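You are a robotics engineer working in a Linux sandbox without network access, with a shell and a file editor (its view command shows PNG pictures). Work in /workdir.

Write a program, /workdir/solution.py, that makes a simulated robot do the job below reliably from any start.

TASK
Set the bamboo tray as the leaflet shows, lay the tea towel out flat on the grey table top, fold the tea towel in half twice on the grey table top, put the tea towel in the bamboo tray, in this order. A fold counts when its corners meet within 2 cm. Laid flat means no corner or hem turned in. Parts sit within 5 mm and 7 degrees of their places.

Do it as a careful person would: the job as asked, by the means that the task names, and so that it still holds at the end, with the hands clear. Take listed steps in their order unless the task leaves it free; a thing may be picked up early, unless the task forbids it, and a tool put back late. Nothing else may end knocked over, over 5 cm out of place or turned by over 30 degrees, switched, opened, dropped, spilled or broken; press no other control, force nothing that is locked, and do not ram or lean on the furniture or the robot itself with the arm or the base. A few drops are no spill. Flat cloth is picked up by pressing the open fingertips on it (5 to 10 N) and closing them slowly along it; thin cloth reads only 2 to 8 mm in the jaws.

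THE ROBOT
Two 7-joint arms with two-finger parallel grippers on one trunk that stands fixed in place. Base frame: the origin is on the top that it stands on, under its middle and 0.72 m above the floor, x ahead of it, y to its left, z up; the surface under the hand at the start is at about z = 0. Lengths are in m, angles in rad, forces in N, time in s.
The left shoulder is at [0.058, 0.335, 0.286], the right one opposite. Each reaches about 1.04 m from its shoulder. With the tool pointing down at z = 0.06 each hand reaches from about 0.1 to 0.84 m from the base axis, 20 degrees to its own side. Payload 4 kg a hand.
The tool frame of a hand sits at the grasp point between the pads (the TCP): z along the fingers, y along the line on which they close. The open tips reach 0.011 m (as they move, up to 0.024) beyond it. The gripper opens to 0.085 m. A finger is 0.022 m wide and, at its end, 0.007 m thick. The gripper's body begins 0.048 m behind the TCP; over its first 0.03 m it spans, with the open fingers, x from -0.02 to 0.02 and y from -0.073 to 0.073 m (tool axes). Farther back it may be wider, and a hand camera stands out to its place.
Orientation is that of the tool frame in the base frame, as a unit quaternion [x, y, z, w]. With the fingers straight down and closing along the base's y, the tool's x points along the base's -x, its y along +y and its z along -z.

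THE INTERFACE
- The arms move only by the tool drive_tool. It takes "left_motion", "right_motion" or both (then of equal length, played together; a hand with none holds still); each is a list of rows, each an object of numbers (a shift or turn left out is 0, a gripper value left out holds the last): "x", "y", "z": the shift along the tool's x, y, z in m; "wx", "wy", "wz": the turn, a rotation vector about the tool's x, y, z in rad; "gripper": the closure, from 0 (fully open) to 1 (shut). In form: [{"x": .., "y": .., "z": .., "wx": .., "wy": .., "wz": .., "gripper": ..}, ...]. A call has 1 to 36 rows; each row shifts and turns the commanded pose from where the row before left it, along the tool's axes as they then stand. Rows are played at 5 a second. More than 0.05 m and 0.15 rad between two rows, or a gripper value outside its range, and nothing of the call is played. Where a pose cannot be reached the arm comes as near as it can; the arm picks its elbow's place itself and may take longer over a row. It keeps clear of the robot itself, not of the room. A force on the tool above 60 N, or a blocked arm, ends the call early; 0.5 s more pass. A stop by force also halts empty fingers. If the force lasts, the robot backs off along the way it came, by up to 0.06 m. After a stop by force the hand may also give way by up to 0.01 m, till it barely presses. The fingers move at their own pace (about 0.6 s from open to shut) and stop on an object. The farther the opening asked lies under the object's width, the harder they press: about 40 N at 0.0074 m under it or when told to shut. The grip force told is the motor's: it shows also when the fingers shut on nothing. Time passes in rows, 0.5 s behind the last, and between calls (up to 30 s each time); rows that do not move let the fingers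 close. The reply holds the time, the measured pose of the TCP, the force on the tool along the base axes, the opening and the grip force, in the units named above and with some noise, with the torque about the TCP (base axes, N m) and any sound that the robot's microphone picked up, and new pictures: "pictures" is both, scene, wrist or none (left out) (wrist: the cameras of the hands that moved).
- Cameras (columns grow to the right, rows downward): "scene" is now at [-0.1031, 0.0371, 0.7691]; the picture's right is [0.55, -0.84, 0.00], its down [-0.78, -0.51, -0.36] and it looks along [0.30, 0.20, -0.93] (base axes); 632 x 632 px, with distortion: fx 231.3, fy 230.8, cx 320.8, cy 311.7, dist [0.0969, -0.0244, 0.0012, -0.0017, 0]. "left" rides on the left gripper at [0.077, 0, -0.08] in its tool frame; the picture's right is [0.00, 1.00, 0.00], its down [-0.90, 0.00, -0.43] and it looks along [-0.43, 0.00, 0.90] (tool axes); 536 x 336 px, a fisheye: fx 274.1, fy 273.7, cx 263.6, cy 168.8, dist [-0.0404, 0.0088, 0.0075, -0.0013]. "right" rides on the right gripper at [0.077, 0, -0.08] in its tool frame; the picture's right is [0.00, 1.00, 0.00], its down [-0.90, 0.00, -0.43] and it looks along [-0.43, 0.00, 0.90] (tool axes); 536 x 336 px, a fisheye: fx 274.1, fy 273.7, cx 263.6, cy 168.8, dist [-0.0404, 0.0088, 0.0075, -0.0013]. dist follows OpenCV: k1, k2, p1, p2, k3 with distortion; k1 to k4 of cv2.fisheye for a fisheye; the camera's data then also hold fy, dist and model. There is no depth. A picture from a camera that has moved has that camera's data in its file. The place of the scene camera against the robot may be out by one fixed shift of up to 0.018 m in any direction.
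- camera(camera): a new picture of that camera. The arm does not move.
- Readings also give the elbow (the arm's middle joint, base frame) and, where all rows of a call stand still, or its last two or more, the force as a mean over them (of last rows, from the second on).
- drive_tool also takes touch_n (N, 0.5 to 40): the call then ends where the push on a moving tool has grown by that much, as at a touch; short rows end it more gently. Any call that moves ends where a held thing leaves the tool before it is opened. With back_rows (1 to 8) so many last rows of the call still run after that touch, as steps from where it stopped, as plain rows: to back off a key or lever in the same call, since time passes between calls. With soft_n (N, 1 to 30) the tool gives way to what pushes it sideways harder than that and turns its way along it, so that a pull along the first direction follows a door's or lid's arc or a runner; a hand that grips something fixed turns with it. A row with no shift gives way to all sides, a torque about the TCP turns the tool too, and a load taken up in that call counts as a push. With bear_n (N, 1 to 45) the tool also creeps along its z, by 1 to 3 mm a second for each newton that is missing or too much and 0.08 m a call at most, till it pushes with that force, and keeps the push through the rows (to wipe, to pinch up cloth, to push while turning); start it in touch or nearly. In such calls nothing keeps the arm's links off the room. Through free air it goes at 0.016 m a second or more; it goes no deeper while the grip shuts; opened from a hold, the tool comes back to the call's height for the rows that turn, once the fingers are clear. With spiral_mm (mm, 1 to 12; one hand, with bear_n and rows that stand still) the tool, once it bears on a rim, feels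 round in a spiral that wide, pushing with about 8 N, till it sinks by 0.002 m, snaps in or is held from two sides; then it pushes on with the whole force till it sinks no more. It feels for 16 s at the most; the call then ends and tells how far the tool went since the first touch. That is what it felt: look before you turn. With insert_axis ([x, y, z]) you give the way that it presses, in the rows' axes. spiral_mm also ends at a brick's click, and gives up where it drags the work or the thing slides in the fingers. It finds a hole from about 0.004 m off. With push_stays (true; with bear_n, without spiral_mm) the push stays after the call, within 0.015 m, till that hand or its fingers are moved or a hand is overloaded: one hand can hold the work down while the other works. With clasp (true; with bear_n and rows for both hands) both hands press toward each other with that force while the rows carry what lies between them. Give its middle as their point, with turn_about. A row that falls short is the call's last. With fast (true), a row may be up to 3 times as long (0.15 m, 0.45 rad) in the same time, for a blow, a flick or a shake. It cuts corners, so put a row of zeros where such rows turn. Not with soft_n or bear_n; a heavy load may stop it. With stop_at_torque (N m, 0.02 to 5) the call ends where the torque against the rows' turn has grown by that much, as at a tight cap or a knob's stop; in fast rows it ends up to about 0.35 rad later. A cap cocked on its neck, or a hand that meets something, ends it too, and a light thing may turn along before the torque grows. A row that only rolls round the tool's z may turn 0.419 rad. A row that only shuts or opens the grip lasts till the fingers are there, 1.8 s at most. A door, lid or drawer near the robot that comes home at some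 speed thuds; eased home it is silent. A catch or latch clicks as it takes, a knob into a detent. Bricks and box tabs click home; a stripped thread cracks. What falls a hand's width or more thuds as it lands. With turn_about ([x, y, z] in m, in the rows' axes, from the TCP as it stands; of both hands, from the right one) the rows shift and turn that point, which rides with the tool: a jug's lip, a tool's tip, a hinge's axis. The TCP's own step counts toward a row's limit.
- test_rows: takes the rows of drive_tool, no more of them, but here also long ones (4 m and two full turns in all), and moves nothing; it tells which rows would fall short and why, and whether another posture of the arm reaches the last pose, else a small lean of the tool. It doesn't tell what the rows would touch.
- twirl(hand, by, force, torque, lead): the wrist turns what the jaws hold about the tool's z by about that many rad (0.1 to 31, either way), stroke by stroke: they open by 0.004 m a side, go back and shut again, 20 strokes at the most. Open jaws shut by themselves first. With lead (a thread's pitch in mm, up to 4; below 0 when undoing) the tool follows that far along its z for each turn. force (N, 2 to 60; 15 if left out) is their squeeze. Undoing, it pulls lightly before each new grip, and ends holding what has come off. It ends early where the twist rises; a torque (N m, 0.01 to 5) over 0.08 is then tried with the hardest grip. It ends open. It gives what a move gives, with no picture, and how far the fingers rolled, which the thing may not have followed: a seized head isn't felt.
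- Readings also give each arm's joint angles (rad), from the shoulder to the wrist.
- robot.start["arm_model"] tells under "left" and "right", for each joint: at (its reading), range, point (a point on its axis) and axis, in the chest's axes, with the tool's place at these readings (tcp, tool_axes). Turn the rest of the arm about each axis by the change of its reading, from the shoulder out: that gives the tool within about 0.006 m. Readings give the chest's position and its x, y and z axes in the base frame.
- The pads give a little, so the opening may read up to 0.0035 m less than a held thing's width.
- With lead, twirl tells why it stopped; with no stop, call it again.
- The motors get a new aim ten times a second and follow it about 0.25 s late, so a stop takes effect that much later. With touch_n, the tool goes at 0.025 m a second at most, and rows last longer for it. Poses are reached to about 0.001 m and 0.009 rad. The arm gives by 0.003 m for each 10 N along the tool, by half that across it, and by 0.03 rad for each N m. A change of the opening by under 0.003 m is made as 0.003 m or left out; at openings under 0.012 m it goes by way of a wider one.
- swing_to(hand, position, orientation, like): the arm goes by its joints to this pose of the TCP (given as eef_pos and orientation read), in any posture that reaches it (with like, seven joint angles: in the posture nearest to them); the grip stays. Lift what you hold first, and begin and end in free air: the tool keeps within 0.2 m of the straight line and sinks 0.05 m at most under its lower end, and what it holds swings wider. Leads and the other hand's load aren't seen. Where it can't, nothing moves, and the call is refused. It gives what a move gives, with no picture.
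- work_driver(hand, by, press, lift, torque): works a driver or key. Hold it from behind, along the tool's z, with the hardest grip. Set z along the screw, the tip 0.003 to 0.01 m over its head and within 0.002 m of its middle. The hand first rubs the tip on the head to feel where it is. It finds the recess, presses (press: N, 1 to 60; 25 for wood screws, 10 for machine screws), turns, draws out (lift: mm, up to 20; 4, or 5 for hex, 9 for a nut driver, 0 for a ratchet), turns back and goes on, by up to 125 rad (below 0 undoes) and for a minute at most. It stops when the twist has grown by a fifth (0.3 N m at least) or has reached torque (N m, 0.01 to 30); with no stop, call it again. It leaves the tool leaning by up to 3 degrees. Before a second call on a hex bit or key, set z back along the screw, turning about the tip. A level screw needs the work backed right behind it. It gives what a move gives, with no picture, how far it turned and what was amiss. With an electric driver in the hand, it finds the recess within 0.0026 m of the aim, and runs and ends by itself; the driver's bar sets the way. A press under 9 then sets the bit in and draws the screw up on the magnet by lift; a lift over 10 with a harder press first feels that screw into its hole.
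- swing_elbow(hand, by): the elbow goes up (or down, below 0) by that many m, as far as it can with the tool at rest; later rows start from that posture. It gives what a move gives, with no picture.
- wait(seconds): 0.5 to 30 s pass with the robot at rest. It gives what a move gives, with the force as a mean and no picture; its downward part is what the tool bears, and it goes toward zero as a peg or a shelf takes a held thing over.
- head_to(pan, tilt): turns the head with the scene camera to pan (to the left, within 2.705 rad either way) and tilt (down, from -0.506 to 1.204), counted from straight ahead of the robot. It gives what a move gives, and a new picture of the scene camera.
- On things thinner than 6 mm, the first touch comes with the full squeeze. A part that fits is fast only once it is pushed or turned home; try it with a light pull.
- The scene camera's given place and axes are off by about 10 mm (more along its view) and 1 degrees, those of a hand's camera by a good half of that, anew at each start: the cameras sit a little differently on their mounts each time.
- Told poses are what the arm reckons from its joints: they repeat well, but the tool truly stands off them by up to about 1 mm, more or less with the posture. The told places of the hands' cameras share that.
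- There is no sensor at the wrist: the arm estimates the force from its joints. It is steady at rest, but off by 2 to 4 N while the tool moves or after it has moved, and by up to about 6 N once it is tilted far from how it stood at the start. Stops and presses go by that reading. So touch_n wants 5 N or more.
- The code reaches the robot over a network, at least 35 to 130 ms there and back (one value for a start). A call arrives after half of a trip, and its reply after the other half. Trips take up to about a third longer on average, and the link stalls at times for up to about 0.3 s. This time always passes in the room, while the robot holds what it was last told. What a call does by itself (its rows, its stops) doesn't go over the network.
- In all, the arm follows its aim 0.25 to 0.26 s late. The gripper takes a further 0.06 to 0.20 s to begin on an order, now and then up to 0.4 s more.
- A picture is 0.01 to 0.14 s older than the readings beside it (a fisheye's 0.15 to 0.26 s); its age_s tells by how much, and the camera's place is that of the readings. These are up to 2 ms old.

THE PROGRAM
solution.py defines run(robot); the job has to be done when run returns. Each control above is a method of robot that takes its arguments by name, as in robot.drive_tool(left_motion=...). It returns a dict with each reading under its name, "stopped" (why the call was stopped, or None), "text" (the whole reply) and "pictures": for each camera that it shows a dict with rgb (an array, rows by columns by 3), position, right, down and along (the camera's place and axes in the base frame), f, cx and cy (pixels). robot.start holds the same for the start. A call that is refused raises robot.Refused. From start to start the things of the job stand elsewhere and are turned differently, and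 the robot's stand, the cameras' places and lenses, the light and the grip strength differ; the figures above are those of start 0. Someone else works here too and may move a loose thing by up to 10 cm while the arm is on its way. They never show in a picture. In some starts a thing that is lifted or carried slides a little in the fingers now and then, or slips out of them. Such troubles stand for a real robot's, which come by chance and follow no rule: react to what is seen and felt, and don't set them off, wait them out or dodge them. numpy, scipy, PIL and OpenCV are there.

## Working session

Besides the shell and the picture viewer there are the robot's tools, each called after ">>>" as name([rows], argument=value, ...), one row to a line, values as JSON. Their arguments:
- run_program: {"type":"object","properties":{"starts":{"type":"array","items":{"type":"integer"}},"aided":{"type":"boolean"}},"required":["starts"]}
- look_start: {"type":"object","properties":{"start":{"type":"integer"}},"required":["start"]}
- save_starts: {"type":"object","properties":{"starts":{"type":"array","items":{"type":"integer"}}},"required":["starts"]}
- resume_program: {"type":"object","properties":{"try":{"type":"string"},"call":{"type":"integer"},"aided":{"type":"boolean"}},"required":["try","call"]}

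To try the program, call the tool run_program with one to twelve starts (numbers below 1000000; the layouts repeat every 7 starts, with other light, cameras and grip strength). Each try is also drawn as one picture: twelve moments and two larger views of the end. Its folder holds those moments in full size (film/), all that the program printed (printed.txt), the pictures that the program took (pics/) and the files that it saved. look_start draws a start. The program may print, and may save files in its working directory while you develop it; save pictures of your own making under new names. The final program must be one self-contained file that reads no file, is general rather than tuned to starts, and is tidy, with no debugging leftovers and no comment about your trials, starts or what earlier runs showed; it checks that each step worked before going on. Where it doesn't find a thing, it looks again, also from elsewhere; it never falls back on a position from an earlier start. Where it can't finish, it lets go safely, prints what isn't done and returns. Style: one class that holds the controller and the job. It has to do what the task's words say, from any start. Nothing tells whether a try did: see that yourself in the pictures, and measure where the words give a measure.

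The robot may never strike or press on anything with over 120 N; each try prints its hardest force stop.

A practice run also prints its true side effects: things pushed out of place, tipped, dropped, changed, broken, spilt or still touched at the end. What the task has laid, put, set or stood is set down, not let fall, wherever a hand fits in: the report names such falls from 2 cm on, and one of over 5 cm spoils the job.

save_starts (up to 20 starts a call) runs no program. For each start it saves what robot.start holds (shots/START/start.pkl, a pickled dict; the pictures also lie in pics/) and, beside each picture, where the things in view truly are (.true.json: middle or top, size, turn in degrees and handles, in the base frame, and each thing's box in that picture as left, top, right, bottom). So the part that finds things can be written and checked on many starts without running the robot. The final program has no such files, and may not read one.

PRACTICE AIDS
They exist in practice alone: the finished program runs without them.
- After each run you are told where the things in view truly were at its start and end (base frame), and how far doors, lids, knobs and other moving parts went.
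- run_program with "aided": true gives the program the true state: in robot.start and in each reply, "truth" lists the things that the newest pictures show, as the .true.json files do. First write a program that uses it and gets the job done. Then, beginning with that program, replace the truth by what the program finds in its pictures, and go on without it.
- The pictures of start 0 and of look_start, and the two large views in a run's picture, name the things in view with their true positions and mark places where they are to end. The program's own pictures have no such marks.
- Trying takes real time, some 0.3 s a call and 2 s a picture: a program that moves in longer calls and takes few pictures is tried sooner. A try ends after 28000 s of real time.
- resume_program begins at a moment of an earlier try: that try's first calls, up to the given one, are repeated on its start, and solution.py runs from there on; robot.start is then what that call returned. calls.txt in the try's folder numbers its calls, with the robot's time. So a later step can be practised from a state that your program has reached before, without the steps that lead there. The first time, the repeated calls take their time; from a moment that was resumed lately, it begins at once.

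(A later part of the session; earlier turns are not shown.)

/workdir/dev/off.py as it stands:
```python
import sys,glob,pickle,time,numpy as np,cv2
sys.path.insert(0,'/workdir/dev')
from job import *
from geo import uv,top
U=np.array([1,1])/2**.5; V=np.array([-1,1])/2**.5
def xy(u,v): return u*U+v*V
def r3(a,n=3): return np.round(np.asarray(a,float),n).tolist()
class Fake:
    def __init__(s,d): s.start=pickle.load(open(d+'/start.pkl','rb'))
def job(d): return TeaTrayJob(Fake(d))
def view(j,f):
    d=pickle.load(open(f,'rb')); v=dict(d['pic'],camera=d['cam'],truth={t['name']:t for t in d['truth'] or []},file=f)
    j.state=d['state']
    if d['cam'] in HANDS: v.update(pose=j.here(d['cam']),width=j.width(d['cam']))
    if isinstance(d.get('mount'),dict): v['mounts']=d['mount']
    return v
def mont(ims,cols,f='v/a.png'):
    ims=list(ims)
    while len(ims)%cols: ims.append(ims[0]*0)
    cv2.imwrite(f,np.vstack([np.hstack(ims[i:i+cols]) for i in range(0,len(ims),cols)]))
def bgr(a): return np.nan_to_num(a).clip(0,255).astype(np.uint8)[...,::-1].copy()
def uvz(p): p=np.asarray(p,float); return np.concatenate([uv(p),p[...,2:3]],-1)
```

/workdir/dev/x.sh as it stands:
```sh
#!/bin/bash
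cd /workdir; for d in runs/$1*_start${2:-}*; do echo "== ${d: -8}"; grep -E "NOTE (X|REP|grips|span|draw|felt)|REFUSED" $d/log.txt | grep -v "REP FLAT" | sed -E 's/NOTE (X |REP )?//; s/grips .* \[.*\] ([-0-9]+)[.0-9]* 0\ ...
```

```bash
cd /workdir; cat dev/t25.py; cat dev/tv.py; python3 dev/t25.py 11 066; dev/x.sh 066 | cut -c1-240
```

```text
# second lay-out: grips on the triangle and the outcome
import sys,re; sys.path.insert(0,'/workdir/dev')
from tv import *
cells=[]
for R in sorted(sum((glob.glob(f'/workdir/runs/{b}_*') for b in sys.argv[2:]),[])):
    L=open(R+'/log.txt').read().split('\n'); seen=[]; prev=None
    ev=[l for l in L if re.match(r'NOTE (X (shut|open)|grips|span|draw)',l)]
    for i in range(len(ev)-4):
        if ev[i].startswith('NOTE span 0.4') and ev[i+1].startswith('NOTE X') and ev[i+2].startswith('NOTE grips'):
            n=int(ev[i+1].split()[3]); g=[float(x) for x in re.findall(r'-?\d+\.\d+',ev[i+2])]
            nx=[e for e in ev[i+3:i+6] if e.startswith('NOTE X')]
            if not nx or g[4]>0.345: break
            out=nx[0].split(); 
            j=job(R); j.note=lambda *a:None
            v=load(j,glob.glob(R+f'/p{n:04d}_*.pkl')[0]); c=np.array(v['truth']['tea towel']['own_corners'])
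            mid=j.spot(g[1],g[2]); d=j.heading(j.edge[0]+np.radians(g[3])); P=[mid+d*g[4]/2,mid-d*g[4]/2]
            w=[l for l in L if re.match(r'%d drive'%(n+4),l)]; w=re.findall(r' w(0\.\d+)',w[0]) if w else []
            ims=[]
            for p in P:
                H,res=0.06,0.0008; m=uv(p); G=j.grid(m,H,res)[::-1]; im=bgr(j.sample(v,j.lifted(G[...,:1]*U+G[...,1:]*V,0.005))); im=(im*(150/max(60,j.table_colour(v).mean()))).clip(0,255).astype(np.uint8)
                px=lambda p:(int(round((uv(p)[0]-m[0]+H)/res)),int(round((m[1]+H-uv(p)[1])/res)))
                for k,q in enumerate(c): cv2.circle(im,px(q),3,[(0,0,255),(0,160,0),(255,0,0),(0,0,0)][k],-1)
                nn=j.turned(d,np.pi/2)
                for s in(-1,1): cv2.line(im,px(p+s*0.019*nn+0.011*d),px(p+s*0.019*nn-0.011*d),(255,255,0),2)
                ims.append(im)
            im=np.vstack(ims); ok=out[2]=='open'
            cv2.putText(im,R.split('start')[1]+' '+('OK' if ok else out[4]),(2,12),0,0.45,(0,120,0) if ok else (0,0,255),2)
            cv2.putText(im,' '.join(x[3:] for x in w),(2,160),0,0.45,(0,0,0),1)
            cells.append((ok,im)); print(R[-8:],g,w,' '.join(out[2:9]))
            break
mont([c[1] for c in sorted(cells,key=lambda c:c[0])],int(sys.argv[1]))
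import sys,os; sys.path.insert(0,'/workdir/dev')
from off import *
def draw(j,v,H=0.23,m=None,res=0.001,extra=None):
    t=v['truth'].get('tea towel'); c=None if t is None else np.array(t['own_corners'])
    if m is None: m=uv(c).mean(0)
    g=j.grid(np.array(m),H,res)[::-1]
    im=bgr(j.sample(v,j.lifted(g[...,:1]*U+g[...,1:]*V,0.003)))
    im=(im*(170/max(60,j.table_colour(v).mean()))).clip(0,255).astype(np.uint8)
    px=lambda p:(int(round((uv(p)[0]-m[0]+H)/res)),int(round((m[1]+H-uv(p)[1])/res)))
    tm=j.towel_map(v,xy(*m),H+0.06)
    if tm is not None:
        for o in j.outlines(tm['area']):
            pts=tm['points'][o[:,0,1],o[:,0,0]]; cv2.polylines(im,[np.array([px(p) for p in pts])],True,(0,200,200),1)
        for d,w,l,h in zip(tm['dots'],tm['ways'],tm['lengths'],tm['hems']>=0):
            cv2.circle(im,px(d),5 if h.sum()>1 else 1,(255,0,0) if h.sum()>1 else (0,0,0),-1)
            for k in range(4):
                if h[k]: cv2.line(im,px(d),px(d+w[k]*l[k]),(255,0,0),2)
    if c is not None:
        for k,p in enumerate(c): cv2.circle(im,px(p),2,(0,160,0),-1); cv2.putText(im,str(k),px(p),0,0.5,(0,160,0),2)
    if extra: extra(im,px,tm)
    return im,tm
def load(j,f):
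    v=view(j,f); j.mounts=v.get('mounts') or {c:np.zeros(6) for c in j.mounts}
    d=pickle.load(open(f,'rb')); j.edge=d.get('edge') if d.get('edge') is not None else np.array([np.pi/4,-0.3575])
    if d.get('tray') is not None: j.tray=d['tray']
    return v
if __name__=='__main__':
    j=job('runs/032_start4'); ims=[]
    for f in sys.argv[2:]:
        t0=time.time(); im,tm=draw(j,load(j,f),H=0.21,res=0.0011); ims.append(im); print(f,None if tm is None else (len(tm['dots']),tm['hems'].sum()),round(time.time()-t0,2))
    mont(ims,int(sys.argv[1]))
start122 [0.453, 0.4003, 0.2033, 80.2692, 0.314] ['0.0029', '0.0029'] open 250 0:-3/3/z1 1*4/-4/z14 2*5/4/z14 3:10/-2/z14 seen
start123 [0.4563, 0.3841, 0.196, 81.2744, 0.3098] ['0.0019', '0.0024'] shut 249 0.89
start124 [0.3346, 0.3674, 0.2099, 73.0032, 0.3255] ['0.0028', '0.0028'] shut 249 0.82
start125 [0.4304, 0.3751, 0.1925, 79.2013, 0.2939] ['0.003', '0.0019'] shut 249 0.87
start126 [0.4519, 0.3991, 0.1986, 78.6795, 0.3131] ['0.0027', '0.0027'] open 250 0:-3/2/z1 1*5/-4/z13 2*11/11/z19 3:5/2/z1 seen
start127 [0.4555, 0.4021, 0.1916, 77.1239, 0.3096] ['0.0023', '0.0023'] open 250 0:-3/4/z2 1*6/-4/z16 2*6/2/z13 3:3/1/z3 seen
start128 [0.4501, 0.3934, 0.1836, 81.0645, 0.2991] ['0.0022', '0.003'] shut 262 0.48
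start129 [0.4484, 0.393, 0.2077, 79.3498, 0.3057] ['0.0033', '0.0024'] open 307 0:-1/5/z2 1*7/-4/z15 2*13/21/z15 3:5/1/z2 seen
start131 [0.4365, 0.4024, 0.2072, 77.8273, 0.304] ['0.0018', '0.0024'] shut 265 0.35
start132 [0.4337, 0.3979, 0.2326, 80.3561, 0.3023] ['0.0032', '0.0024'] open 317 0:-2/3/z1 1*6/7/z1 2*2/3/z9 3:2/-0/z2 seen
start133 [0.4455, 0.3867, 0.208, 75.8634, 0.3131] ['0.0032', '0.0024'] open 249 0:-2/3/z1 1*9/-6/z16 2*1/11/z6 3:1/0/z1 seen
== start122
draw .5 g66:38 s42 .59 g80:31 s31
  open 250 0:-3/3/z1 1*4/-4/z14 2*5/4/z14 3:10/-2/z14 seen 4/6 R
  iron 266 0:-3/3/z1 1*1/-2/z10 2*2/0/z7 3:3/-1/z11 seen 1/2 R
  FOLD1 282 01:-1/0|11 23:18/-15|26 z [1 12 12 1] 0.52 0.019 folded [4.0 -6.0] 4.0 [4.0 9.0] felt -0.0003
  SUB held1 302 01:3/27|27 02:-8/41|50 03:11/24|44 12:-11/14|29 13:8/-3|32 23:20/-17|27 z [36 32 9 1] 0.27 0.036 SUB
  open1 304 01:0/6|9 02:-8/10|24 03:11/-6|31 12:-8/4|16 13:11/-12|26 23:19/-16|26 z [29 22 9 1] 0.28 0.029 SUB comb1 306 01:-1/2|6 02:-7/1|15 03:12/-15|23 12:-6/-1|9 13:13/-17|22 23:19/-16|25 z [14 8 1 1] 0.28 0.022
  FOLD2 312 01:-1/3|6 02:-8/2|12 03:12/-15|22 12:-6/-1|8 13:13/-18|23 23:20/-17|26 z [11 6 2 1] 0.28 0.022 folded [2.0 4.0] 8.0 [3.0 4.0]
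  TURNED 326 01:-1/-3|6 02:4/-3|10 03:-17/13|23 12:6/0|7 13:-16/16|22 23:-21/16|26 z [10 5 1 1] 0.27 0.023 felt -0.0003
  STOWED 342 01:-4/4|5 02:-8/-1|10 03:1/16|22 12:-4/-4|8 13:4/13|19 23:8/17|21 z [22 21 16 7] 0.27 0.027 folded [-3.0 -3.0] 0.0 [4.0 3.0] done 721.5 
== start123
draw .5 g67:38 s42 .59 g81:30 s33 .89 g5:31 s30
  open 266 0*2/-6/z14 1:1/-0/z1 2:0/-2/z1 3*17/4/z20 seen 10/11  g0:31 s31
  open 283 0:-1/1/z1 1*9/-4/z16 2*5/4/z16 3:6/2/z1 seen 5/8 R
  iron 299 0:-1/1/z1 1*4/-1/z10 2*1/3/z8 3:3/1/z1 seen 4/4 R
  FOLD1 315 01:-3/-4|11 23:8/2|10 z [1 11 14 8] 0.53 0.018 folded [8.0 -8.0] 3.0 [4.0 9.0] felt 0.0
  SUB held1 335 01:-4/9|10 02:-11/30|42 03:-2/30|44 12:-8/21|33 13:1/21|36 23:9/1|10 z [36 33 8 4] 0.27 0.038 SUB
  open1 337 01:-2/5|7 02:-9/9|24 03:0/10|26 12:-7/4|17 13:2/5|20 23:9/1|10 z [28 23 8 4] 0.27 0.038 SUB comb1 339 01:-4/3|6 02:-9/2|10 03:0/3|8 12:-5/-1|5 13:4/0|5 23:9/1|10 z [8 4 4 1] 0.27 0.038
  FOLD2 345 01:-4/4|6 02:-9/2|10 03:1/2|6 12:-6/-1|6 13:4/-1|5 23:10/0|10 z [7 4 3 1] 0.27 0.038 folded [-6.0 -1.0] 3.0 [3.0 4.0]
  TURNED 359 01:-1/-5|5 02:4/-4|6 03:-6/-5|10 12:4/1|5 13:-6/0|7 23:-10/-1|10 z [6 4 2 0] 0.26 0.039 felt -0.0
  STOWED 375 01:-8/4|9 02:-7/-0|8 03:-7/8|12 12:1/-4|5 13:1/5|6 23:0/8|9 z [12 11 8 7] 0.27 0.045 folded [-4.0 -1.0] 5.0 [4.0 3.0] done 793.0 
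== start124
draw .51 g60:38 s42 .56 g73:32 s34 .82 g-3:28 s28
  open 266 0*8/-6/z26 1:3/-4/z1 2:1/-3/z1 3*27/3/z18 seen 16/9 R g-0:30 s31
  open 283 0:-2/2/z1 1*29/-6/z15 2*5/5/z15 3:10/4/z1 seen 14/11 R
  iron 299 0:-1/2/z1 1*19/-4/z23 2*3/2/z11 3:6/1/z1 seen 2/10 R
  FOLD1 315 01:16/5|25 23:4/1|5 z [6 25 13 9] 0.52 0.025 folded [5.0 -7.0] 5.0 [4.0 9.0] felt 0.0006
  SUB held1 335 01:31/-0|38 02:-5/28|30 03:0/28|32 12:-36/28|46 13:-31/28|42 23:5/1|6 z [24 3 13 9] 0.27 0.03 SUB
  open1 337 01:22/-9|34 02:-10/11|22 03:-6/11|24 12:-32/21|39 13:-28/21|35 23:4/0|6 z [29 4 13 9] 0.28 0.031 SUB comb1 339 01:20/-4|26 02:-8/7|14 03:-4/7|15 12:-28/11|31 13:-24/11|27 23:4/0|6 z [21 5 13 9] 0.28 0.024
  FOLD2 345 01:18/-2|21 02:-8/7|12 03:-4/7|12 12:-26/9|29 13:-22/9|24 23:4/0|7 z [17 5 13 8] 0.28 0.024 folded [2.0 4.0] 9.0 [3.0 4.0]
  TURNED 359 01:-20/1|24 02:7/-8|14 03:-1/-9|15 12:27/-10|29 13:19/-11|22 23:-8/-1|9 z [18 4 10 6] 0.27 0.024 felt 0.0007
  STOWED 375 01:12/18|21 02:-10/-4|11 03:-10/1|10 12:-22/-22|31 13:-22/-16|27 23:0/6|6 z [12 10 12 10] 0.28 0.029 folded [-3.0 -2.0] 6.0 [4.0 3.0] done 794.1 
== start125
draw .44 g53:37 s42 .58 g79:29 s30 .87 g3:31 s31
  open 266 0*6/-13/z18 1:2/5/z1 2:2/-3/z10 3*17/-2/z9 seen 11/12 R g-1:30 s31
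  open 283 0:-2/3/z1 1*13/-9/z19 2*5/4/z14 3:8/4/z1 seen 13/7 R
  iron 295 0:-2/3/z1 1*5/-5/z15 2*2/-0/z8 3:7/4/z1 seen 5/6 R
  FOLD1 311 01:1/-1|15 23:5/-4|9 z [1 16 17 10] 0.52 0.018 folded [6.0 -7.0] 3.0 [4.0 9.0] felt -0.0006
  SUB held1 331 01:1/17|18 02:-8/34|42 03:-2/32|42 12:-10/17|27 13:-4/15|28 23:6/-2|8 z [37 32 14 9] 0.27 0.037 SUB
  open1 333 01:1/9|13 02:-9/13|24 03:-3/11|26 12:-10/4|14 13:-4/2|15 23:6/-2|8 z [32 23 14 9] 0.27 0.033 SUB comb1 335 01:-1/4|5 02:-8/4|9 03:-1/1|7 12:-6/-1|6 13:0/-3|5 23:6/-2|8 z [15 12 13 8] 0.27 0.024
  FOLD2 341 01:-1/4|5 02:-8/4|9 03:-2/2|6 12:-6/-1|6 13:-1/-2|4 23:6/-1|7 z [11 9 10 6] 0.27 0.024 folded [-4.0 -2.0] 0.0 [3.0 4.0]
  TURNED 355 01:-1/-4|4 02:6/-4|8 03:-4/-4|7 12:6/-1|6 13:-3/0|4 23:-9/1|9 z [9 7 6 4] 0.27 0.023 felt -0.0006
  STOWED 371 01:-4/3|5 02:-8/-2|9 03:-6/2|8 12:-4/-5|6 13:-2/-1|4 23:1/4|5 z [14 12 11 9] 0.29 0.028 folded [-3.0 -5.0] 7.0 [4.0 3.0] done 783.9 
== start126
draw .49 g68:37 s42 .59 g78:31 s32
  open 250 0:-3/2/z1 1*5/-4/z13 2*11/11/z19 3:5/2/z1 seen 6/9 R
  iron 266 0:-3/2/z1 1*2/-1/z9 2*2/4/z11 3:-1/2/z1 seen 1/3 R
  FOLD1 282 01:0/0|10 23:1/-0|4 z [1 11 13 9] 0.52 0.018 folded [8.0 -8.0] 5.0 [4.0 9.0] felt 0.0003
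  SUB held1 302 01:2/28|28 02:-3/44|51 03:1/43|52 12:-5/16|27 13:-1/16|29 23:4/-1|5 z [37 33 12 8] 0.27 0.037 SUB
  open1 304 01:1/6|10 02:-2/11|23 03:1/10|26 12:-4/5|13 13:0/4|17 23:4/-1|5 z [31 23 11 7] 0.27 0.031 SUB comb1 306 01:-2/1|2 02:-3/-0|3 03:0/0|5 12:-1/-1|1 13:2/-1|5 23:3/0|4 z [10 9 8 5] 0.27 0.024
  FOLD2 312 01:-1/0|2 02:-4/-1|5 03:1/-1|5 12:-2/-1|2 13:2/-1|4 23:4/0|5 z [10 8 7 5] 0.27 0.024 folded [-1.0 -1.0] 0.0 [3.0 4.0]
  TURNED 326 01:0/-1|2 02:1/-1|4 03:-4/-1|7 12:1/0|2 13:-4/0|6 23:-6/0|6 z [7 5 4 1] 0.27 0.022 felt -0.0002
  STOWED 342 01:-3/3|4 02:-4/0|5 03:-4/4|6 12:-1/-3|3 13:-1/1|3 23:1/4|4 z [14 13 12 10] 0.27 0.027 folded [-5.0 -4.0] 0.0 [4.0 3.0] done 707.8 
== start127
draw .5 g68:39 s42 .59 g77:30 s31
  open 250 0:-3/4/z2 1*6/-4/z16 2*6/2/z13 3:3/1/z3 seen 2/7 R
  iron 262 0:-3/4/z2 1*2/-2/z10 2*7/3/z13 3:4/1/z3 seen 2/2 R
  FOLD1 278 01:2/-4|12 23:4/4|10 z [1 12 10 1] 0.53 0.019 folded [7.0 -6.0] 2.0 [4.0 9.0] felt 0.0006
  SUB held1 298 01:3/25|26 02:-7/40|50 03:-1/42|54 12:-10/14|31 13:-4/16|35 23:6/2|8 z [36 32 6 1] 0.27 0.036 SUB
  open1 300 01:3/8|12 02:-6/10|26 03:1/12|30 12:-8/1|17 13:-2/4|20 23:6/2|8 z [29 21 6 1] 0.27 0.029 SUB comb1 302 01:1/5|10 02:-6/1|12 03:1/4|13 12:-6/-4|7 13:0/-1|4 23:6/2|7 z [14 5 4 1] 0.27 0.024
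  FOLD2 308 01:1/4|9 02:-6/1|12 03:1/4|13 12:-6/-2|7 13:0/0|4 23:6/2|7 z [13 5 3 1] 0.27 0.024 folded [3.0 1.0] 5.0 [3.0 4.0]
  TURNED 322 01:-4/-5|10 02:2/-4|10 03:-6/-6|16 12:6/1|6 13:-2/-1|6 23:-8/-2|9 z [12 4 3 -2] 0.27 0.022 felt 0.0004
  STOWED 338 01:-7/7|12 02:-8/0|12 03:-9/6|15 12:-1/-7|7 13:-2/-1|4 23:-1/6|7 z [17 10 9 7] 0.28 0.027 folded [-1.0 -2.0] 7.0 [4.0 3.0] done 709.0 
== start128
draw .52 g66:38 s42 .61 g81:29 s32 .48 g74:35 s40 .48 g16:26 s35 .86 g30:23 s42 .58 g78:26 s36 .39 draw .41 g71:37 s42 .45 g94:19 .44 g82:19 s23 .76 g13:24 s24
  open 405 0*1/-3/z15 1*2/-9/z3 2:0/-4/z4 3:1/-2/z1 seen 8/5  g90:30 s30
  open 422 0:-3/-4/z1 1*9/11/z20 2*4/1/z11 3:1/-0/z1 seen 4/6 R g3:30 s31
  open 439 0*-3/3/z1 1:-2/-3/z1 2:4/-2/z1 3*5/-1/z13 seen 3/3 R
  iron 451 0*-5/3/z1 1:-1/-3/z1 2:4/-2/z1 3*4/1/z9 seen 2/3 R
  FOLD1 467 01:8/1|8 23:2/-8|9 z [6 5 6 11] 0.52 0.015 folded [-2.0 -6.0] 0.0 [3.0 9.0] felt 0.0013
  SUB held1 487 01:8/1|9 02:6/-27|34 03:7/-24|35 12:-3/-28|35 13:-1/-25|36 23:1/3|6 z [7 6 27 32] 0.27 0.055 SUB
  open1 489 01:8/1|9 02:11/-22|33 03:7/-13|23 12:2/-23|34 13:-1/-14|24 23:-4/9|11 z [7 6 30 25] 0.27 0.047 SUB comb1 491 01:8/2|8 02:6/-15|16 03:6/-4|7 12:-1/-17|17 13:-2/-6|7 23:-1/11|11 z [4 3 6 5] 0.27 0.026
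  FOLD2 497 01:8/1|8 02:6/-15|16 03:6/-4|7 12:-1/-16|16 13:-2/-5|6 23:-1/11|11 z [4 3 6 5] 0.27 0.025 folded [2.0 -2.0] 7.0 [4.0 5.0]
  TURNED 511 01:-10/11|21 02:-5/15|19 03:-6/4|8 12:5/4|26 13:4/-7|21 23:-1/-11|12 z [-11 -26 -1 -7] 0.26 0.019 felt -0.0006
  STOWED 527 01:28/31|42 02:22/-1|25 03:8/1|16 12:-6/-32|35 13:-20/-30|38 23:-13/2|14 z [7 7 20 20] 0.26 0.034 folded [-5.0 -3.0] 14.0 [4.0 4.0] draw .37 done 1274.6 
== start129
draw .51 g66:38 s42 .59 g79:30 s30
  open 307 0:-1/5/z2 1*7/-4/z15 2*13/21/z15 3:5/1/z2 seen 14/14 R
  iron 319 0:-2/3/z2 1*2/-2/z9 2*6/4/z11 3:3/-0/z2 seen 2/4 R
  FOLD1 335 01:-2/2|11 23:-2/-1|9 z [1 12 10 1] 0.52 0.018 folded [4.0 -7.0] 4.0 [4.0 9.0] felt -0.0001
  SUB held1 355 01:-4/13|17 02:-9/25|38 03:-9/23|45 12:-6/11|22 13:-6/10|30 23:0/-1|10 z [38 29 11 1] 0.28 0.038 SUB
  open1 357 01:-4/4|10 02:-8/7|22 03:-10/6|31 12:-4/3|12 13:-6/1|22 23:-1/-1|10 z [30 22 11 1] 0.28 0.03 SUB comb1 359 01:-4/1|9 02:-9/1|13 03:-9/-2|19 12:-5/-1|5 13:-5/-4|10 23:0/-3|8 z [17 9 8 1] 0.28 0.026
  FOLD2 365 01:-4/1|8 02:-9/-1|12 03:-8/-3|15 12:-6/-1|6 13:-5/-4|8 23:1/-2|5 z [13 6 5 1] 0.28 0.026 folded [4.0 4.0] 9.0 [3.0 4.0]
  TURNED 379 01:1/-1|6 02:7/0|10 03:5/2|12 12:6/1|6 13:4/4|7 23:-2/2|5 z [12 6 5 1] 0.27 0.027 felt -0.0002
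  STOWED 395 01:-4/2|7 02:-3/-6|9 03:-1/-3|11 12:1/-8|8 13:2/-5|7 23:1/3|6 z [18 12 12 7] 0.28 0.03 folded [-4.0 2.0] 4.0 [4.0 3.0] done 819.2 
== start130
done 284.9 
== start131
draw .51 g68:37 s42 .58 g77:30 s29 .35 draw .49 g-6:25 s25 .87 g88:22 s23
  open 313 0:-3/-1/z1 1:2/2/z1 2*7/2/z13 3*13/-14/z17 seen 8/13  g90:30 s31
  open 330 0:-3/2/z3 1*5/-6/z15 2*7/3/z17 3:4/3/z1 seen 5/9 R
  iron 342 0:-2/3/z3 1*2/-3/z11 2*4/0/z10 3:5/2/z2 seen 3/6 R
  FOLD1 358 01:1/-4|11 23:6/8|12 z [1 11 14 7] 0.53 0.018 folded [7.0 -5.0] 3.0 [4.0 9.0] felt -0.0003
  SUB held1 378 01:1/18|19 02:-8/40|51 03:0/48|57 12:-10/21|36 13:-1/30|40 23:8/8|12 z [36 33 5 6] 0.27 0.036 SUB
  open1 380 01:4/8|12 02:-6/9|23 03:2/18|26 12:-10/1|16 13:-1/10|15 23:8/8|12 z [26 18 6 7] 0.27 0.028 SUB comb1 382 01:1/8|14 02:-4/6|16 03:4/13|18 12:-5/-2|6 13:3/6|6 23:8/8|11 z [16 4 2 4] 0.27 0.023
  FOLD2 388 01:1/8|13 02:-4/6|15 03:4/14|18 12:-5/-2|6 13:4/6|7 23:8/8|12 z [15 4 2 4] 0.27 0.023 folded [-1.0 1.0] 11.0 [3.0 4.0]
  TURNED 402 01:-4/-7|12 02:0/-4|17 03:-9/-12|23 12:4/3|9 13:-5/-5|11 23:-9/-8|12 z [13 4 -3 -4] 0.27 0.022 felt -0.0003
  STOWED 418 01:-8/6|12 02:-10/1|13 03:-16/11|21 12:-1/-4|5 13:-8/5|9 23:-6/9|11 z [18 11 9 10] 0.28 0.028 folded [-0.0 0.0] 13.0 [4.0 3.0] done 867.7 
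== start132
draw .54 g55:38 s42 .56 g80:30 s31
  open 317 0:-2/3/z1 1*6/7/z1 2*2/3/z9 3:2/-0/z2 seen 7/11 R
  iron 329 0:-3/2/z1 1*4/5/z1 2*-0/0/z3 3:1/2/z3 seen 6/7 R
  FOLD1 345 01:-5/8|9 23:11/-1|12 z [1 2 6 1] 0.52 0.018 folded [2.0 -11.0] 1.0 [4.0 9.0] felt -0.0009
  SUB held1 365 01:0/21|22 02:-7/37|47 03:4/35|50 12:-7/16|27 13:4/14|32 23:11/-1|13 z [36 29 8 1] 0.27 0.036 SUB
  open1 367 01:-6/-1|8 02:-10/13|31 03:1/11|35 12:-4/14|26 13:6/12|31 23:11/-2|12 z [34 29 7 1] 0.27 0.034 SUB comb1 369 01:-5/-2|5 02:-8/1|9 03:3/-1|10 12:-3/3|6 13:8/1|12 23:11/-2|12 z [10 10 5 1] 0.27 0.025
  FOLD2 375 01:-5/-2|5 02:-7/1|9 03:3/-1|10 12:-2/4|6 13:8/1|12 23:10/-3|11 z [10 10 5 1] 0.27 0.025 folded [-2.0 1.0] 1.0 [3.0 4.0]
  TURNED 389 01:2/1|2 02:4/-3|8 03:-8/1|15 12:2/-4|6 13:-10/0|16 23:-12/4|14 z [9 8 3 -4] 0.26 0.025 felt -0.0004
  STOWED 405 01:1/-1|2 02:-7/-1|8 03:-4/10|13 12:-8/-1|8 13:-5/11|13 23:3/11|13 z [15 13 12 7] 0.27 0.033 folded [-6.0 -6.0] 2.0 [4.0 3.0] done 780.0 
== start133
draw .49 g58:38 s42 .58 g75:31 s31
  open 249 0:-2/3/z1 1*9/-6/z16 2*1/11/z6 3:1/0/z1 seen 8/12 R
  iron 261 0:-3/2/z1 1*4/-2/z13 2*1/-1/z3 3:2/1/z2 seen 3/8 R
  FOLD1 277 01:-2/2|11 23:5/-1|6 z [2 13 4 1] 0.53 0.019 folded [4.0 -8.0] 4.0 [4.0 9.0] felt -0.0017
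  SUB held1 297 01:1/23|27 02:-11/33|47 03:-6/30|48 12:-11/10|24 13:-6/6|26 23:5/-4|8 z [38 25 6 1] 0.27 0.038 SUB
  open1 299 01:-2/2|14 02:-13/4|22 03:-8/1|23 12:-11/2|12 13:-6/-1|10 23:5/-4|7 z [23 9 5 1] 0.27 0.029 SUB comb1 301 01:-4/-1|8 02:-12/1|15 03:-6/-4|13 12:-8/2|8 13:-2/-2|5 23:6/-4|7 z [12 5 3 1] 0.27 0.029
  FOLD2 307 01:-4/-0|5 02:-11/1|13 03:-5/-2|9 12:-7/1|8 13:-1/-2|5 23:6/-4|7 z [8 5 2 1] 0.27 0.029 folded [2.0 6.0] 8.0 [3.0 4.0]
  TURNED 321 01:3/1|5 02:9/-1|11 03:2/2|8 12:6/-2|7 13:-1/1|3 23:-7/3|8 z [8 4 2 1] 0.28 0.029 felt -0.002
  STOWED 337 01:-2/-1|4 02:-5/-6|9 03:-2/1|6 12:-3/-6|7 13:0/1|3 23:3/7|8 z [13 10 8 7] 0.28 0.037 folded [-5.0 0.0] 3.0 [4.0 3.0] done 669.3 
```

```bash
cd /workdir; python3 dev/t25.py 12 066 065 064 063 062 >/dev/null 2>&1; ls runs | cut -c1-3 | uniq -c | tail -22; python3 -c "
from PIL import Image; print(Image.open('v/a.png').size)"
```

```text
      1 047
      1 048
      1 049
      7 050
     10 051
      1 052
     12 053
     12 054
     12 055
     12 056
     12 057
     12 058
      1 059
      1 060
      1 061
     12 062
      1 063
      1 064
      1 065
     12 066
      1 067
      1 068
(1812, 604)
```

View /workdir/v/a.png

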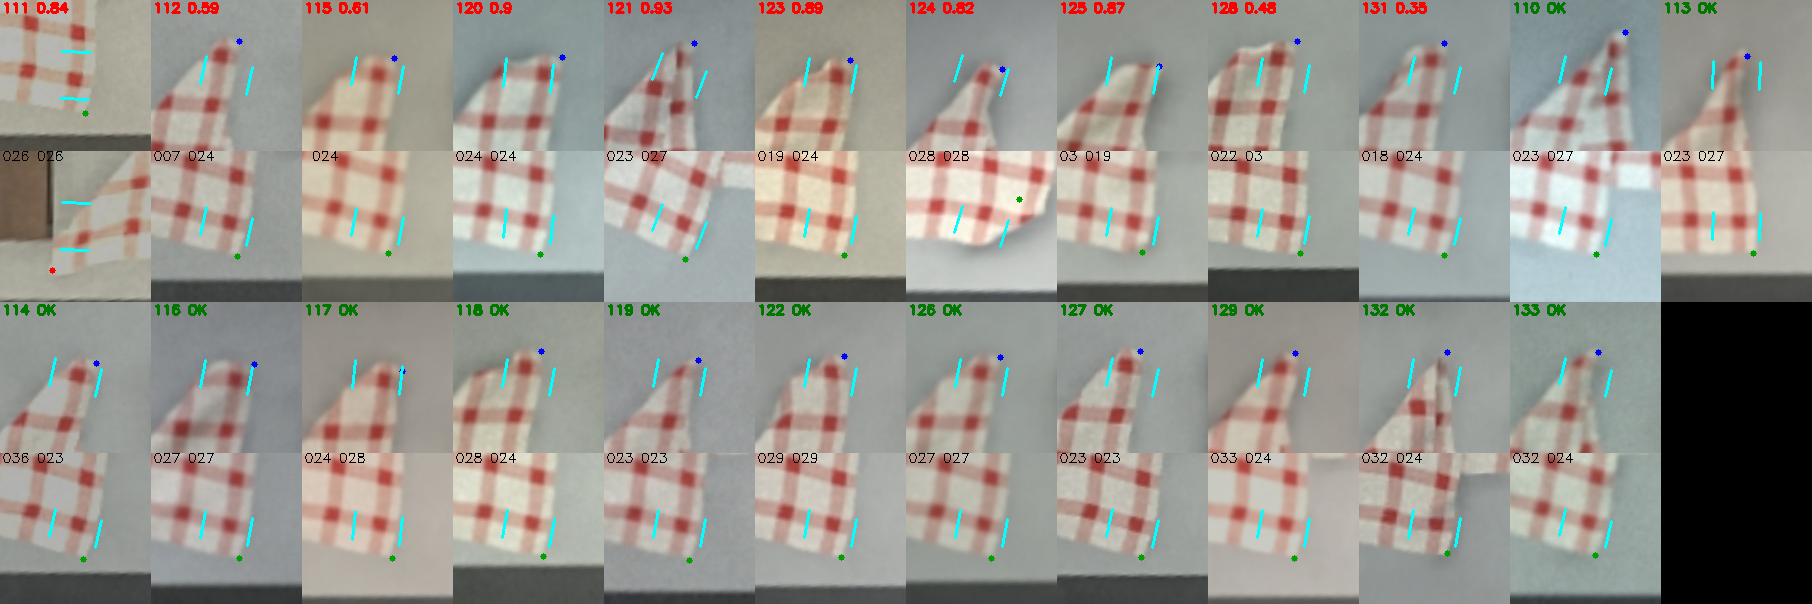

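```bash
cd /workdir; ls -lt dev | head -50; cat dev/harness.py; cat dev/resumes.txt | tail -20; for b in 053 054 055 056 057 058 062 066; do ls -d --time-style=+%H:%M -l runs/${b}_* | awk '{print $6}' | sort | sed -n '1p;$p' | tr '\n' ' '; echo $b; done
```

```text
total 556
-rw-r--r-- 1 agent agent  1817 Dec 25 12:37 t26.py
-rw-r--r-- 1 agent agent 84137 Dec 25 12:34 job.py
-rw-r--r-- 1 agent agent  4930 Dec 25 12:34 exp.py
-rw-r--r-- 1 agent agent  1631 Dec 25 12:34 body.py
-rw-r--r-- 1 agent agent  1125 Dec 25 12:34 ir.py
-rw-r--r-- 1 agent agent   156 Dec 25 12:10 resumes.txt
-rw-r--r-- 1 agent agent  2157 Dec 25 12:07 t25.py
-rwxr-xr-x 1 agent agent   424 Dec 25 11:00 x.sh
-rw-r--r-- 1 agent agent 10860 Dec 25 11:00 harness.py
-rw-r--r-- 1 agent agent  2065 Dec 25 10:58 t24.py
-rw-r--r-- 1 agent agent  1354 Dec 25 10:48 f1.py
-rw-r--r-- 1 agent agent  1413 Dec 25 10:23 t23.py
-rw-r--r-- 1 agent agent   118 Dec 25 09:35 full.py
drwxr-xr-x 2 agent agent  4096 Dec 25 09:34 src_0935
-rw-r--r-- 1 agent agent   348 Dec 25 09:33 lp.py
-rw-r--r-- 1 agent agent  1800 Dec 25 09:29 stowlab.py
-rwxr-xr-x 1 agent agent   311 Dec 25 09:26 xr.sh
-rw-r--r-- 1 agent agent  1434 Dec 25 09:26 cross.py
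-rw-r--r-- 1 agent agent   610 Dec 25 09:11 t22.py
-rw-r--r-- 1 agent agent   395 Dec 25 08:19 final.py
drwxr-xr-x 2 agent agent  4096 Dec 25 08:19 src_0820
-rw-r--r-- 1 agent agent   927 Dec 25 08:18 t21.py
-rw-r--r-- 1 agent agent  1294 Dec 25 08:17 t20.py
-rw-r--r-- 1 agent agent  1783 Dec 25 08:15 t19.py
-rw-r--r-- 1 agent agent   595 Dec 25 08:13 t16.py
-rw-r--r-- 1 agent agent   692 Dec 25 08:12 t15.py
-rw-r--r-- 1 agent agent  1120 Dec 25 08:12 bias.py
-rw-r--r-- 1 agent agent   888 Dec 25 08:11 t18.py
-rw-r--r-- 1 agent agent  1390 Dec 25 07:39 t11.py
-rw-r--r-- 1 agent agent   601 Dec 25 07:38 t12.py
-rw-r--r-- 1 agent agent   401 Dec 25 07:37 t17.py
-rw-r--r-- 1 agent agent  1135 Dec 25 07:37 c6.py
drwxr-xr-x 2 agent agent  4096 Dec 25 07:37 src_0745
-rw-r--r-- 1 agent agent  1131 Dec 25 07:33 t14.py
-rw-r--r-- 1 agent agent  1079 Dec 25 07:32 sh.py
-rw-r--r-- 1 agent agent  2058 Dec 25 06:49 c5.py
drwxr-xr-x 2 agent agent  4096 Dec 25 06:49 src_0650
-rw-r--r-- 1 agent agent  2060 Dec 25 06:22 c4.py
-rw-r--r-- 1 agent agent   705 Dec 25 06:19 t13.py
-rw-r--r-- 1 agent agent   420 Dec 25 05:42 sub.py
-rw-r--r-- 1 agent agent  1946 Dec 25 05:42 c3.py
drwxr-xr-x 2 agent agent  4096 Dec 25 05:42 src_0545
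-rw-r--r-- 1 agent agent   422 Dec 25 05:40 ov.py
-rw-r--r-- 1 agent agent  1622 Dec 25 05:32 ins.py
-rw-r--r-- 1 agent agent  1654 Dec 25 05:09 c2.py
drwxr-xr-x 2 agent agent  4096 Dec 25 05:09 src_0510
-rw-r--r-- 1 agent agent  1719 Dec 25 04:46 k1.py
-rw-r--r-- 1 agent agent   522 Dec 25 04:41 t10.py
-rw-r--r-- 1 agent agent   602 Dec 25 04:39 seq.py

import pickle, time
U=np.array([1,1])/2**.5; V=np.array([-1,1])/2**.5
def uv(p): p=np.asarray(p,float); return np.stack([p[...,:2]@U,p[...,:2]@V],-1)
def uvz(p): p=np.asarray(p,float); return np.concatenate([uv(p),p[...,2:3]],-1)
def xy(u,v): return u*U+v*V
def Y(a): return np.radians(a+45)
def P(u,v,z,yaw,lean=0,toward=0): return TeaTrayJob.pose(xy(u,v),z,Y(yaw),np.radians(lean)*TeaTrayJob.heading(Y(toward)))
def r3(a,n=3): return np.round(np.asarray(a,float),n).tolist()
LOG=open('log.txt','w')
def log(*a): print(*a,file=LOG,flush=True)
class Spy:
    """logs calls and saves pictures with their truth"""
    def __init__(s,robot):
        s._r=robot; s.Refused=robot.Refused; s.n=0; s.truth={t['name']:t for t in robot.start.get('truth',[])}; s.last=robot.start
        s.start=dict(robot.start); s.start.setdefault('arm_model',ARM); s.job=None; s.t0=time.time()
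        pickle.dump(s.start,open('start.pkl','wb'))
    def __getattr__(s,name):
        f=getattr(s._r,name)
        def g(**k):
            s.n+=1
            try: r=f(**k)
            except s.Refused as e: log(s.n,name,'REFUSED',e); raise
            if r.get('pictures'):
                s.truth={t['name']:t for t in r.get('truth',[])}
                for c,pic in r['pictures'].items():
                    pickle.dump(dict(pic=pic,cam=c,truth=r.get('truth'),state={k:v for k,v in s.last.items() if k not in('pictures','truth','arm_model','text')},mount={k:v.copy() for k,v in s.job.mounts.items()},edge=s.job.edge,tray=s.job.tray),open(f'p{s.n:04d}_{c}.pkl','wb'))
                t=s.truth.get('tea towel')
                log(s.n,name,k.get('camera'),*(['towel',r3(uvz(t['own_corners'])),t['lies_open'],t['top_z']] if t and s.towel else []))
            if 'left_eef_pos' in r and name!='test_rows':
                s.last=r
                hs=[h for h in HANDS if h+'_motion' in k or k.get('hand')==h]
                if name!='camera':
                  log(s.n,name,'t%.0f/%.0f'%(r['time_s'],time.time()-s.t0),{a:b for a,b in k.items() if 'motion' not in a and a not in('position','orientation','like','hand')} or '',
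                    *[f"{h[0]}{r3(uvz(r[h+'_eef_pos']),4)} w{r[h+'_width']} F{r[h+'_wrist_force']} q{r3(r[h+'_joint angles'],1)}" for h in hs],(r['stopped'] or '')[:150],
                    *[l[:140] for l in r['text'].split('\n') if ('sound' in l or 'short' in l or 'heard' in l or 'spiral' in l)])
            return r
        return g
    towel=False
ARM={'left': {'at': [-0.3831, 0.41539, 0.44942, 1.47061, -0.18186, 1.29748, -2.29197], 'range': [[-3.05433, 3.05433], [-2.19911, 2.19911], [-3.05433, 3.05433], [0.03491, 2.53073], [-3.05433, 3.05433], [-2.04204, 2.04204], [-3.05433, 3.05433]], 'point': [[0.06, 0.33, -0.1283], [0.058, 0.335, 0.0], [0.1343, 0.3726, 0.1925], [0.2176, 0.4, 0.3839], [0.3547, 0.5462, 0.3265], [0.4223, 0.6226, 0.2979], [0.4222, 0.6226, 0.1304]], 'axis': [[0.0, 0.0, -1.0], [-0.3738, 0.9275, 0.0], [0.3743, 0.1508, 0.915], [-0.7054, 0.6868, 0.1753], [0.6364, 0.7226, -0.2701], [-0.7502, 0.6612, 0.0013], [-0.0011, 0.0007, -1.0]], 'slides': [False, False, False, False, False, False, False], 'tcp': [0.4221, 0.6227, -0.0116], 'tool_axes': [[-1.0, 0.0012, 0.0011], [0.0012, 1.0, 0.0007], [-0.0011, 0.0007, -1.0]]}, 'right': {'at': [0.89989, 0.48293, 0.01361, 1.36886, -0.00628, 1.2877, 2.25531], 'range': [[-3.05433, 3.05433], [-2.19911, 2.19911], [-3.05433, 3.05433], [0.03491, 2.53073], [-3.05433, 3.05433], [-2.04204, 2.04204], [-3.05433, 3.05433]], 'point': [[0.06, -0.33, -0.1283], [0.0642, -0.3333, 0.0], [0.1299, -0.2608, 0.1864], [0.1857, -0.1803, 0.3726], [0.3075, -0.0211, 0.3148], [0.3717, 0.0578, 0.2855], [0.3718, 0.0582, 0.118]], 'axis': [[0.0, 0.0, 1.0], [-0.7832, 0.6217, 0.0], [-0.2887, -0.3637, -0.8857], [-0.7757, 0.6311, -0.0063], [-0.6078, -0.7442, 0.2772], [-0.7746, 0.6325, -0.0003], [-0.0017, -0.0016, 1.0]], 'slides': [False, False, False, False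, False, False, False], 'tcp': [0.3721, 0.0584, -0.024], 'tool_axes': [[-1.0, 0.0002, -0.0017], [0.0002, 1.0, 0.0016], [0.0017, 0.0016, -1.0]]}}
def tw(r,cam='scene'):
    r.towel=True; r.camera(camera=cam); t=r.truth.get('tea towel')
    return None if t is None else np.array(t['own_corners'])
def look(j,h):
    j.robot.towel=True; j.state=j.robot.wait(seconds=0.5); j.robot.camera(camera=h)
def pinch(j,ps,op=0.04,force=7):
    j.follow({h:[np.r_[p[:2],0.07,p[3:]],np.r_[p[:2],0.034,p[3:]]] for h,p in ps.items()},opening=op)
    for h,p in ps.items():
        j.move(h,np.r_[p[:2],0.01,p[3:]],step=0.004,touch_n=5)
        j.drive({h:[dict(gripper=float(g)) for g in np.linspace(j.closure(op),1,6)[1:]]+[{}]},bear_n=force)
def cp(j,h,c,i,k,m,along=0.02,inw=0.015,flip=False):
    """pinch pose at corner i, hem toward k, other hem toward m"""
    a=c[k,:2]-c[i,:2]; a/=np.linalg.norm(a); b=np.array([-a[1],a[0]]); b*=np.sign(b@(c[m,:2]-c[i,:2]))
    yaw=j.bearing(a if a@U>0 else -a)
    return j.reachable(h,j.pose(c[i,:2]+along*a+inw*b,0.025,yaw))
def hp(j,h,corner,a,body,along=0.02,inw=0.013,pref=0):
    """pinch pose: corner, hem direction a, a point on the body side"""
    a=a[:2]/np.linalg.norm(a[:2]); b=np.array([-a[1],a[0]]); b*=np.sign(b@(body[:2]-corner[:2]))
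    yaw=j.bearing(a)+(np.pi if h=='left' else 0)*0+pref
    return j.reachable(h,j.pose(corner[:2]+along*a+inw*b,0.025,yaw))
def lay(j,drop,vend,uc=0.305,travel=None):
    L,R=HANDS; r=j.robot; a,b=j.here(L),j.here(R); d=a[:2]-b[:2]; span=np.linalg.norm(d); rot=j.wrap(Y(0)-j.bearing(d))
    yl,yr=a[3]+rot,b[3]+rot; v0=vend-(travel or drop+0.06)
    def at(v,z,span): return {L:j.reachable(L,j.pose(xy(uc+span/2,v),z,yl)),R:j.reachable(R,j.pose(xy(uc-span/2,v),z,yr))}
    def go(ps,**k): return j.follow({h:[p[h] for p in ps] for h in HANDS},**k)
    go([{L:j.raised(a,0.08),R:j.raised(b,0.08)},at(v0,drop+0.04,span-0.01)])
    go([at(v0,drop+0.04,span+0.1)],step=0.002,touch_n=5)
    span=np.linalg.norm(j.here(L)[:2]-j.here(R)[:2])-0.006; log('span',span); tw(r)
    go([at(v0+0.03,drop+0.01,span),at(v0+0.3*(vend-v0),0.85*drop,span),at(v0+0.7*(vend-v0),0.4*drop,span),at(vend,0.034,span)],step=0.03)
    tw(r); j.set_opening([L,R],0.04)
    j.follow({L:[j.raised(j.here(L),0.06),P(0.55,-0.08,0.25,0)],R:[j.raised(j.here(R),0.06),P(0.3,-0.13,0.3,0)]},opening=0.085)
    look(j,R); return tw(r)
def pinch2(j,ps,op=0.024,force=8):
    j.follow({h:[np.r_[p[:2],0.07,p[3:]],np.r_[p[:2],0.036,p[3:]]] for h,p in ps.items()},opening=op)
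    j.follow({h:[np.r_[p[:2],0.029,p[3:]]] for h,p in ps.items()},step=0.004,touch_n=5)
    j.drive({h:[{},{},{}]+[dict(gripper=float(g)) for g in np.linspace(j.closure(op),1,5)[1:]]+[{}] for h in ps},bear_n=force)
    if min(j.width(h) for h in ps)<0.0006: raise SystemExit('missed')
def tc(j,h):
    look(j,h); return np.array(j.robot.truth['tea towel']['own_corners'])
def fold(j,ends,H,lean,zend=0.034):
    S={h:j.here(h) for h in ends}; ways={}
    for h,e in ends.items():
        s=S[h]; d=e-s[:2]; n=d/np.linalg.norm(d)
        ways[h]=[j.reachable(h,j.pose(s[:2]+d*t,zend+H*z,s[3],-n*np.radians(lean)*k)) for t,z,k in [(0.1,0.25,0),(0.3,0.8,0),(0.5,1,0.3),(0.75,0.75,0.7),(0.93,0.3,1),(1,0,1)]]
    j.follow(ways,step=0.02); tw(j.robot)
    j.set_opening(list(ends),0.025,2)
    j.follow({h:[j.here(h)+np.r_[-0.045*j.tool_axes(j.here(h))[:,2],0,0,0]] for h in ends},step=0.02)
def lay3(j,drop,end,way,travel):
    """lays along table yaw `way`, the hands' middle ending at end (u,v)"""
    L,R=HANDS; r=j.robot; a,b=j.here(L),j.here(R); d=a[:2]-b[:2]; span=np.linalg.norm(d)
    n=j.heading(Y(way)); t=j.heading(Y(90 if way==0 else 0)); rot=j.wrap(j.bearing(t)-j.bearing(d)); yl,yr=a[3]+rot,b[3]+rot; e=xy(*end)
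    def at(k,z,span): c=e-n*travel*(1-k); return {L:j.reachable(L,j.pose(c+t*span/2,z,yl)),R:j.reachable(R,j.pose(c-t*span/2,z,yr))}
    def go(ps,**k): return j.follow({h:[p[h] for p in ps] for h in HANDS},**k)
    go([{L:j.raised(a,0.08),R:j.raised(b,0.08)},at(0.4,drop+0.04,span-0.01),at(0,drop+0.04,span-0.01)])
    go([at(0,drop+0.04,span+0.1)],step=0.002,touch_n=5)
    span=np.linalg.norm(j.here(L)[:2]-j.here(R)[:2])-0.006; log('span',span); tw(r)
    go([at(0.1,drop+0.01,span),at(0.3,0.85*drop,span),at(0.5,0.63*drop,span),at(0.7,0.4*drop,span),at(1,0.034,span)],step=0.03)
    j.set_opening([L,R],0.04)
    j.follow({h:[j.raised(j.here(h),0.08)] for h in HANDS})
    return tw(r)
def restore(j,state):
    j.mounts={k:np.array(v) for k,v in state['mount'].items()}; j.edge=np.array(state['edge']); j.tray=np.array(state['tray']); j.placed=list(j.PARTS); j.robot.towel=True; j.board=np.r_[j.spot(-0.01,0.125),j.edge[0]]
def rep(j,tag):
    t=j.robot.truth.get('tea towel')
    if not t: log('NOTE REP',tag,'unseen'); return
    c=uvz(t['own_corners']); d=lambda a,b:np.linalg.norm(c[a]-c[b])
    s=' '.join(f"{a}{b}:{(c[b]-c[a])[0]*1e3:.0f}/{(c[b]-c[a])[1]*1e3:.0f}|{d(a,b)*1e3:.0f}" for a in range(4) for b in range(a+1,4) if d(a,b)<0.12)
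    log('NOTE REP',tag,j.robot.n,s,'z',np.round(c[:,2]*1e3).astype(int).tolist(),t['lies_open'],t['top_z'])
def stage(j,tag,ends):
    out=[]
    for h in HANDS:
        v=j.look(h); t=j.towel_map(v,j.here(h)[:2],0.16,0.006); d=uv(t['dots']); e=ends[h]
        d=d[(np.abs(np.abs(d[:,1]-e[1])-0.06)<0.025)]; out.append(h[0]+str(np.sort(np.round((d[:,0]-e[0])*1e3).astype(int)).tolist()))
    c=uvz(j.robot.truth['tea towel']['own_corners']); k={h:np.argsort(np.abs(c[:,1]-ends[h][1]))[:2] for h in HANDS}
    log('NOTE',tag,j.robot.n,*out,*[h[0]+str(np.round((c[np.sort(k[h])]-np.r_[ends[h],0])*1e3).astype(int).tolist()) for h in HANDS])
def dogs(j,t):
    c=np.array(j.robot.truth['tea towel']['own_corners']); I=j.towel_corners(t,j.margins(t)).reshape(4,2); ax=j.towel_axes(t); out={}
    for i,s in zip(I,np.array([[-1,-1],[-1,1],[1,-1],[1,1]])):
        k=np.linalg.norm(c[:,:2]-i,axis=1).argmin(); d=s@ax/2**.5
        out[int(k)]=dict(c=i,d=d,tip=(i-c[k,:2])@d,side=(i-c[k,:2])@j.turned(d,np.pi/2),z=c[k,2],g=any(np.linalg.norm(h-i)<0.09 for h in j.held))
    return out
def dtxt(D): return ' '.join(f"{k}{'*' if D[k]['g'] else ':'}{D[k]['tip']*1e3:.0f}/{D[k]['side']*1e3:.0f}/z{D[k]['z']*1e3:.0f}" for k in sorted(D))
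rng=np.random.default_rng(int(time.time()*1e6)%2**31)
END=[1e9]
def mark(j,tag):
    r=j.robot; r.towel=True
    if 'tea towel' not in r.truth: log('NOTE X',tag,r.n); return
    if tag in('SEEN','IRONED'):
        t=sys._getframe(2).f_locals['towel']
        if t is None or not j.lies_open(t): log('NOTE X shut',r.n,r.truth['tea towel']['lies_open'])
        else: h,c=j.turned_in(t); log('NOTE X',dict(SEEN='open',IRONED='iron')[tag],r.n,dtxt(dogs(j,t)),'seen %.0f/%.0f'%(h*1e3,c.max()*1e3),'R'*int(j.lies_ready(t)))
        if j.state['time_s']>END[0] and not j.lies_ready(t): raise RuntimeError('time')
        return
    if tag.startswith('SUB'):
        if tag[-1]!='1': return
        r.camera(camera='scene')
    rep(j,tag)
import sys
062_start118 062_start121 062_start115 062_start120 062_start117 062_start113
066_start124 066_start122 066_start123 066_start125 066_start128 066_start131
05:28 05:31 053
06:04 06:13 054
06:29 06:42 055
07:23 07:26 056
08:00 08:09 057
08:23 09:06 058
10:01 10:17 062
11:11 12:00 066
```

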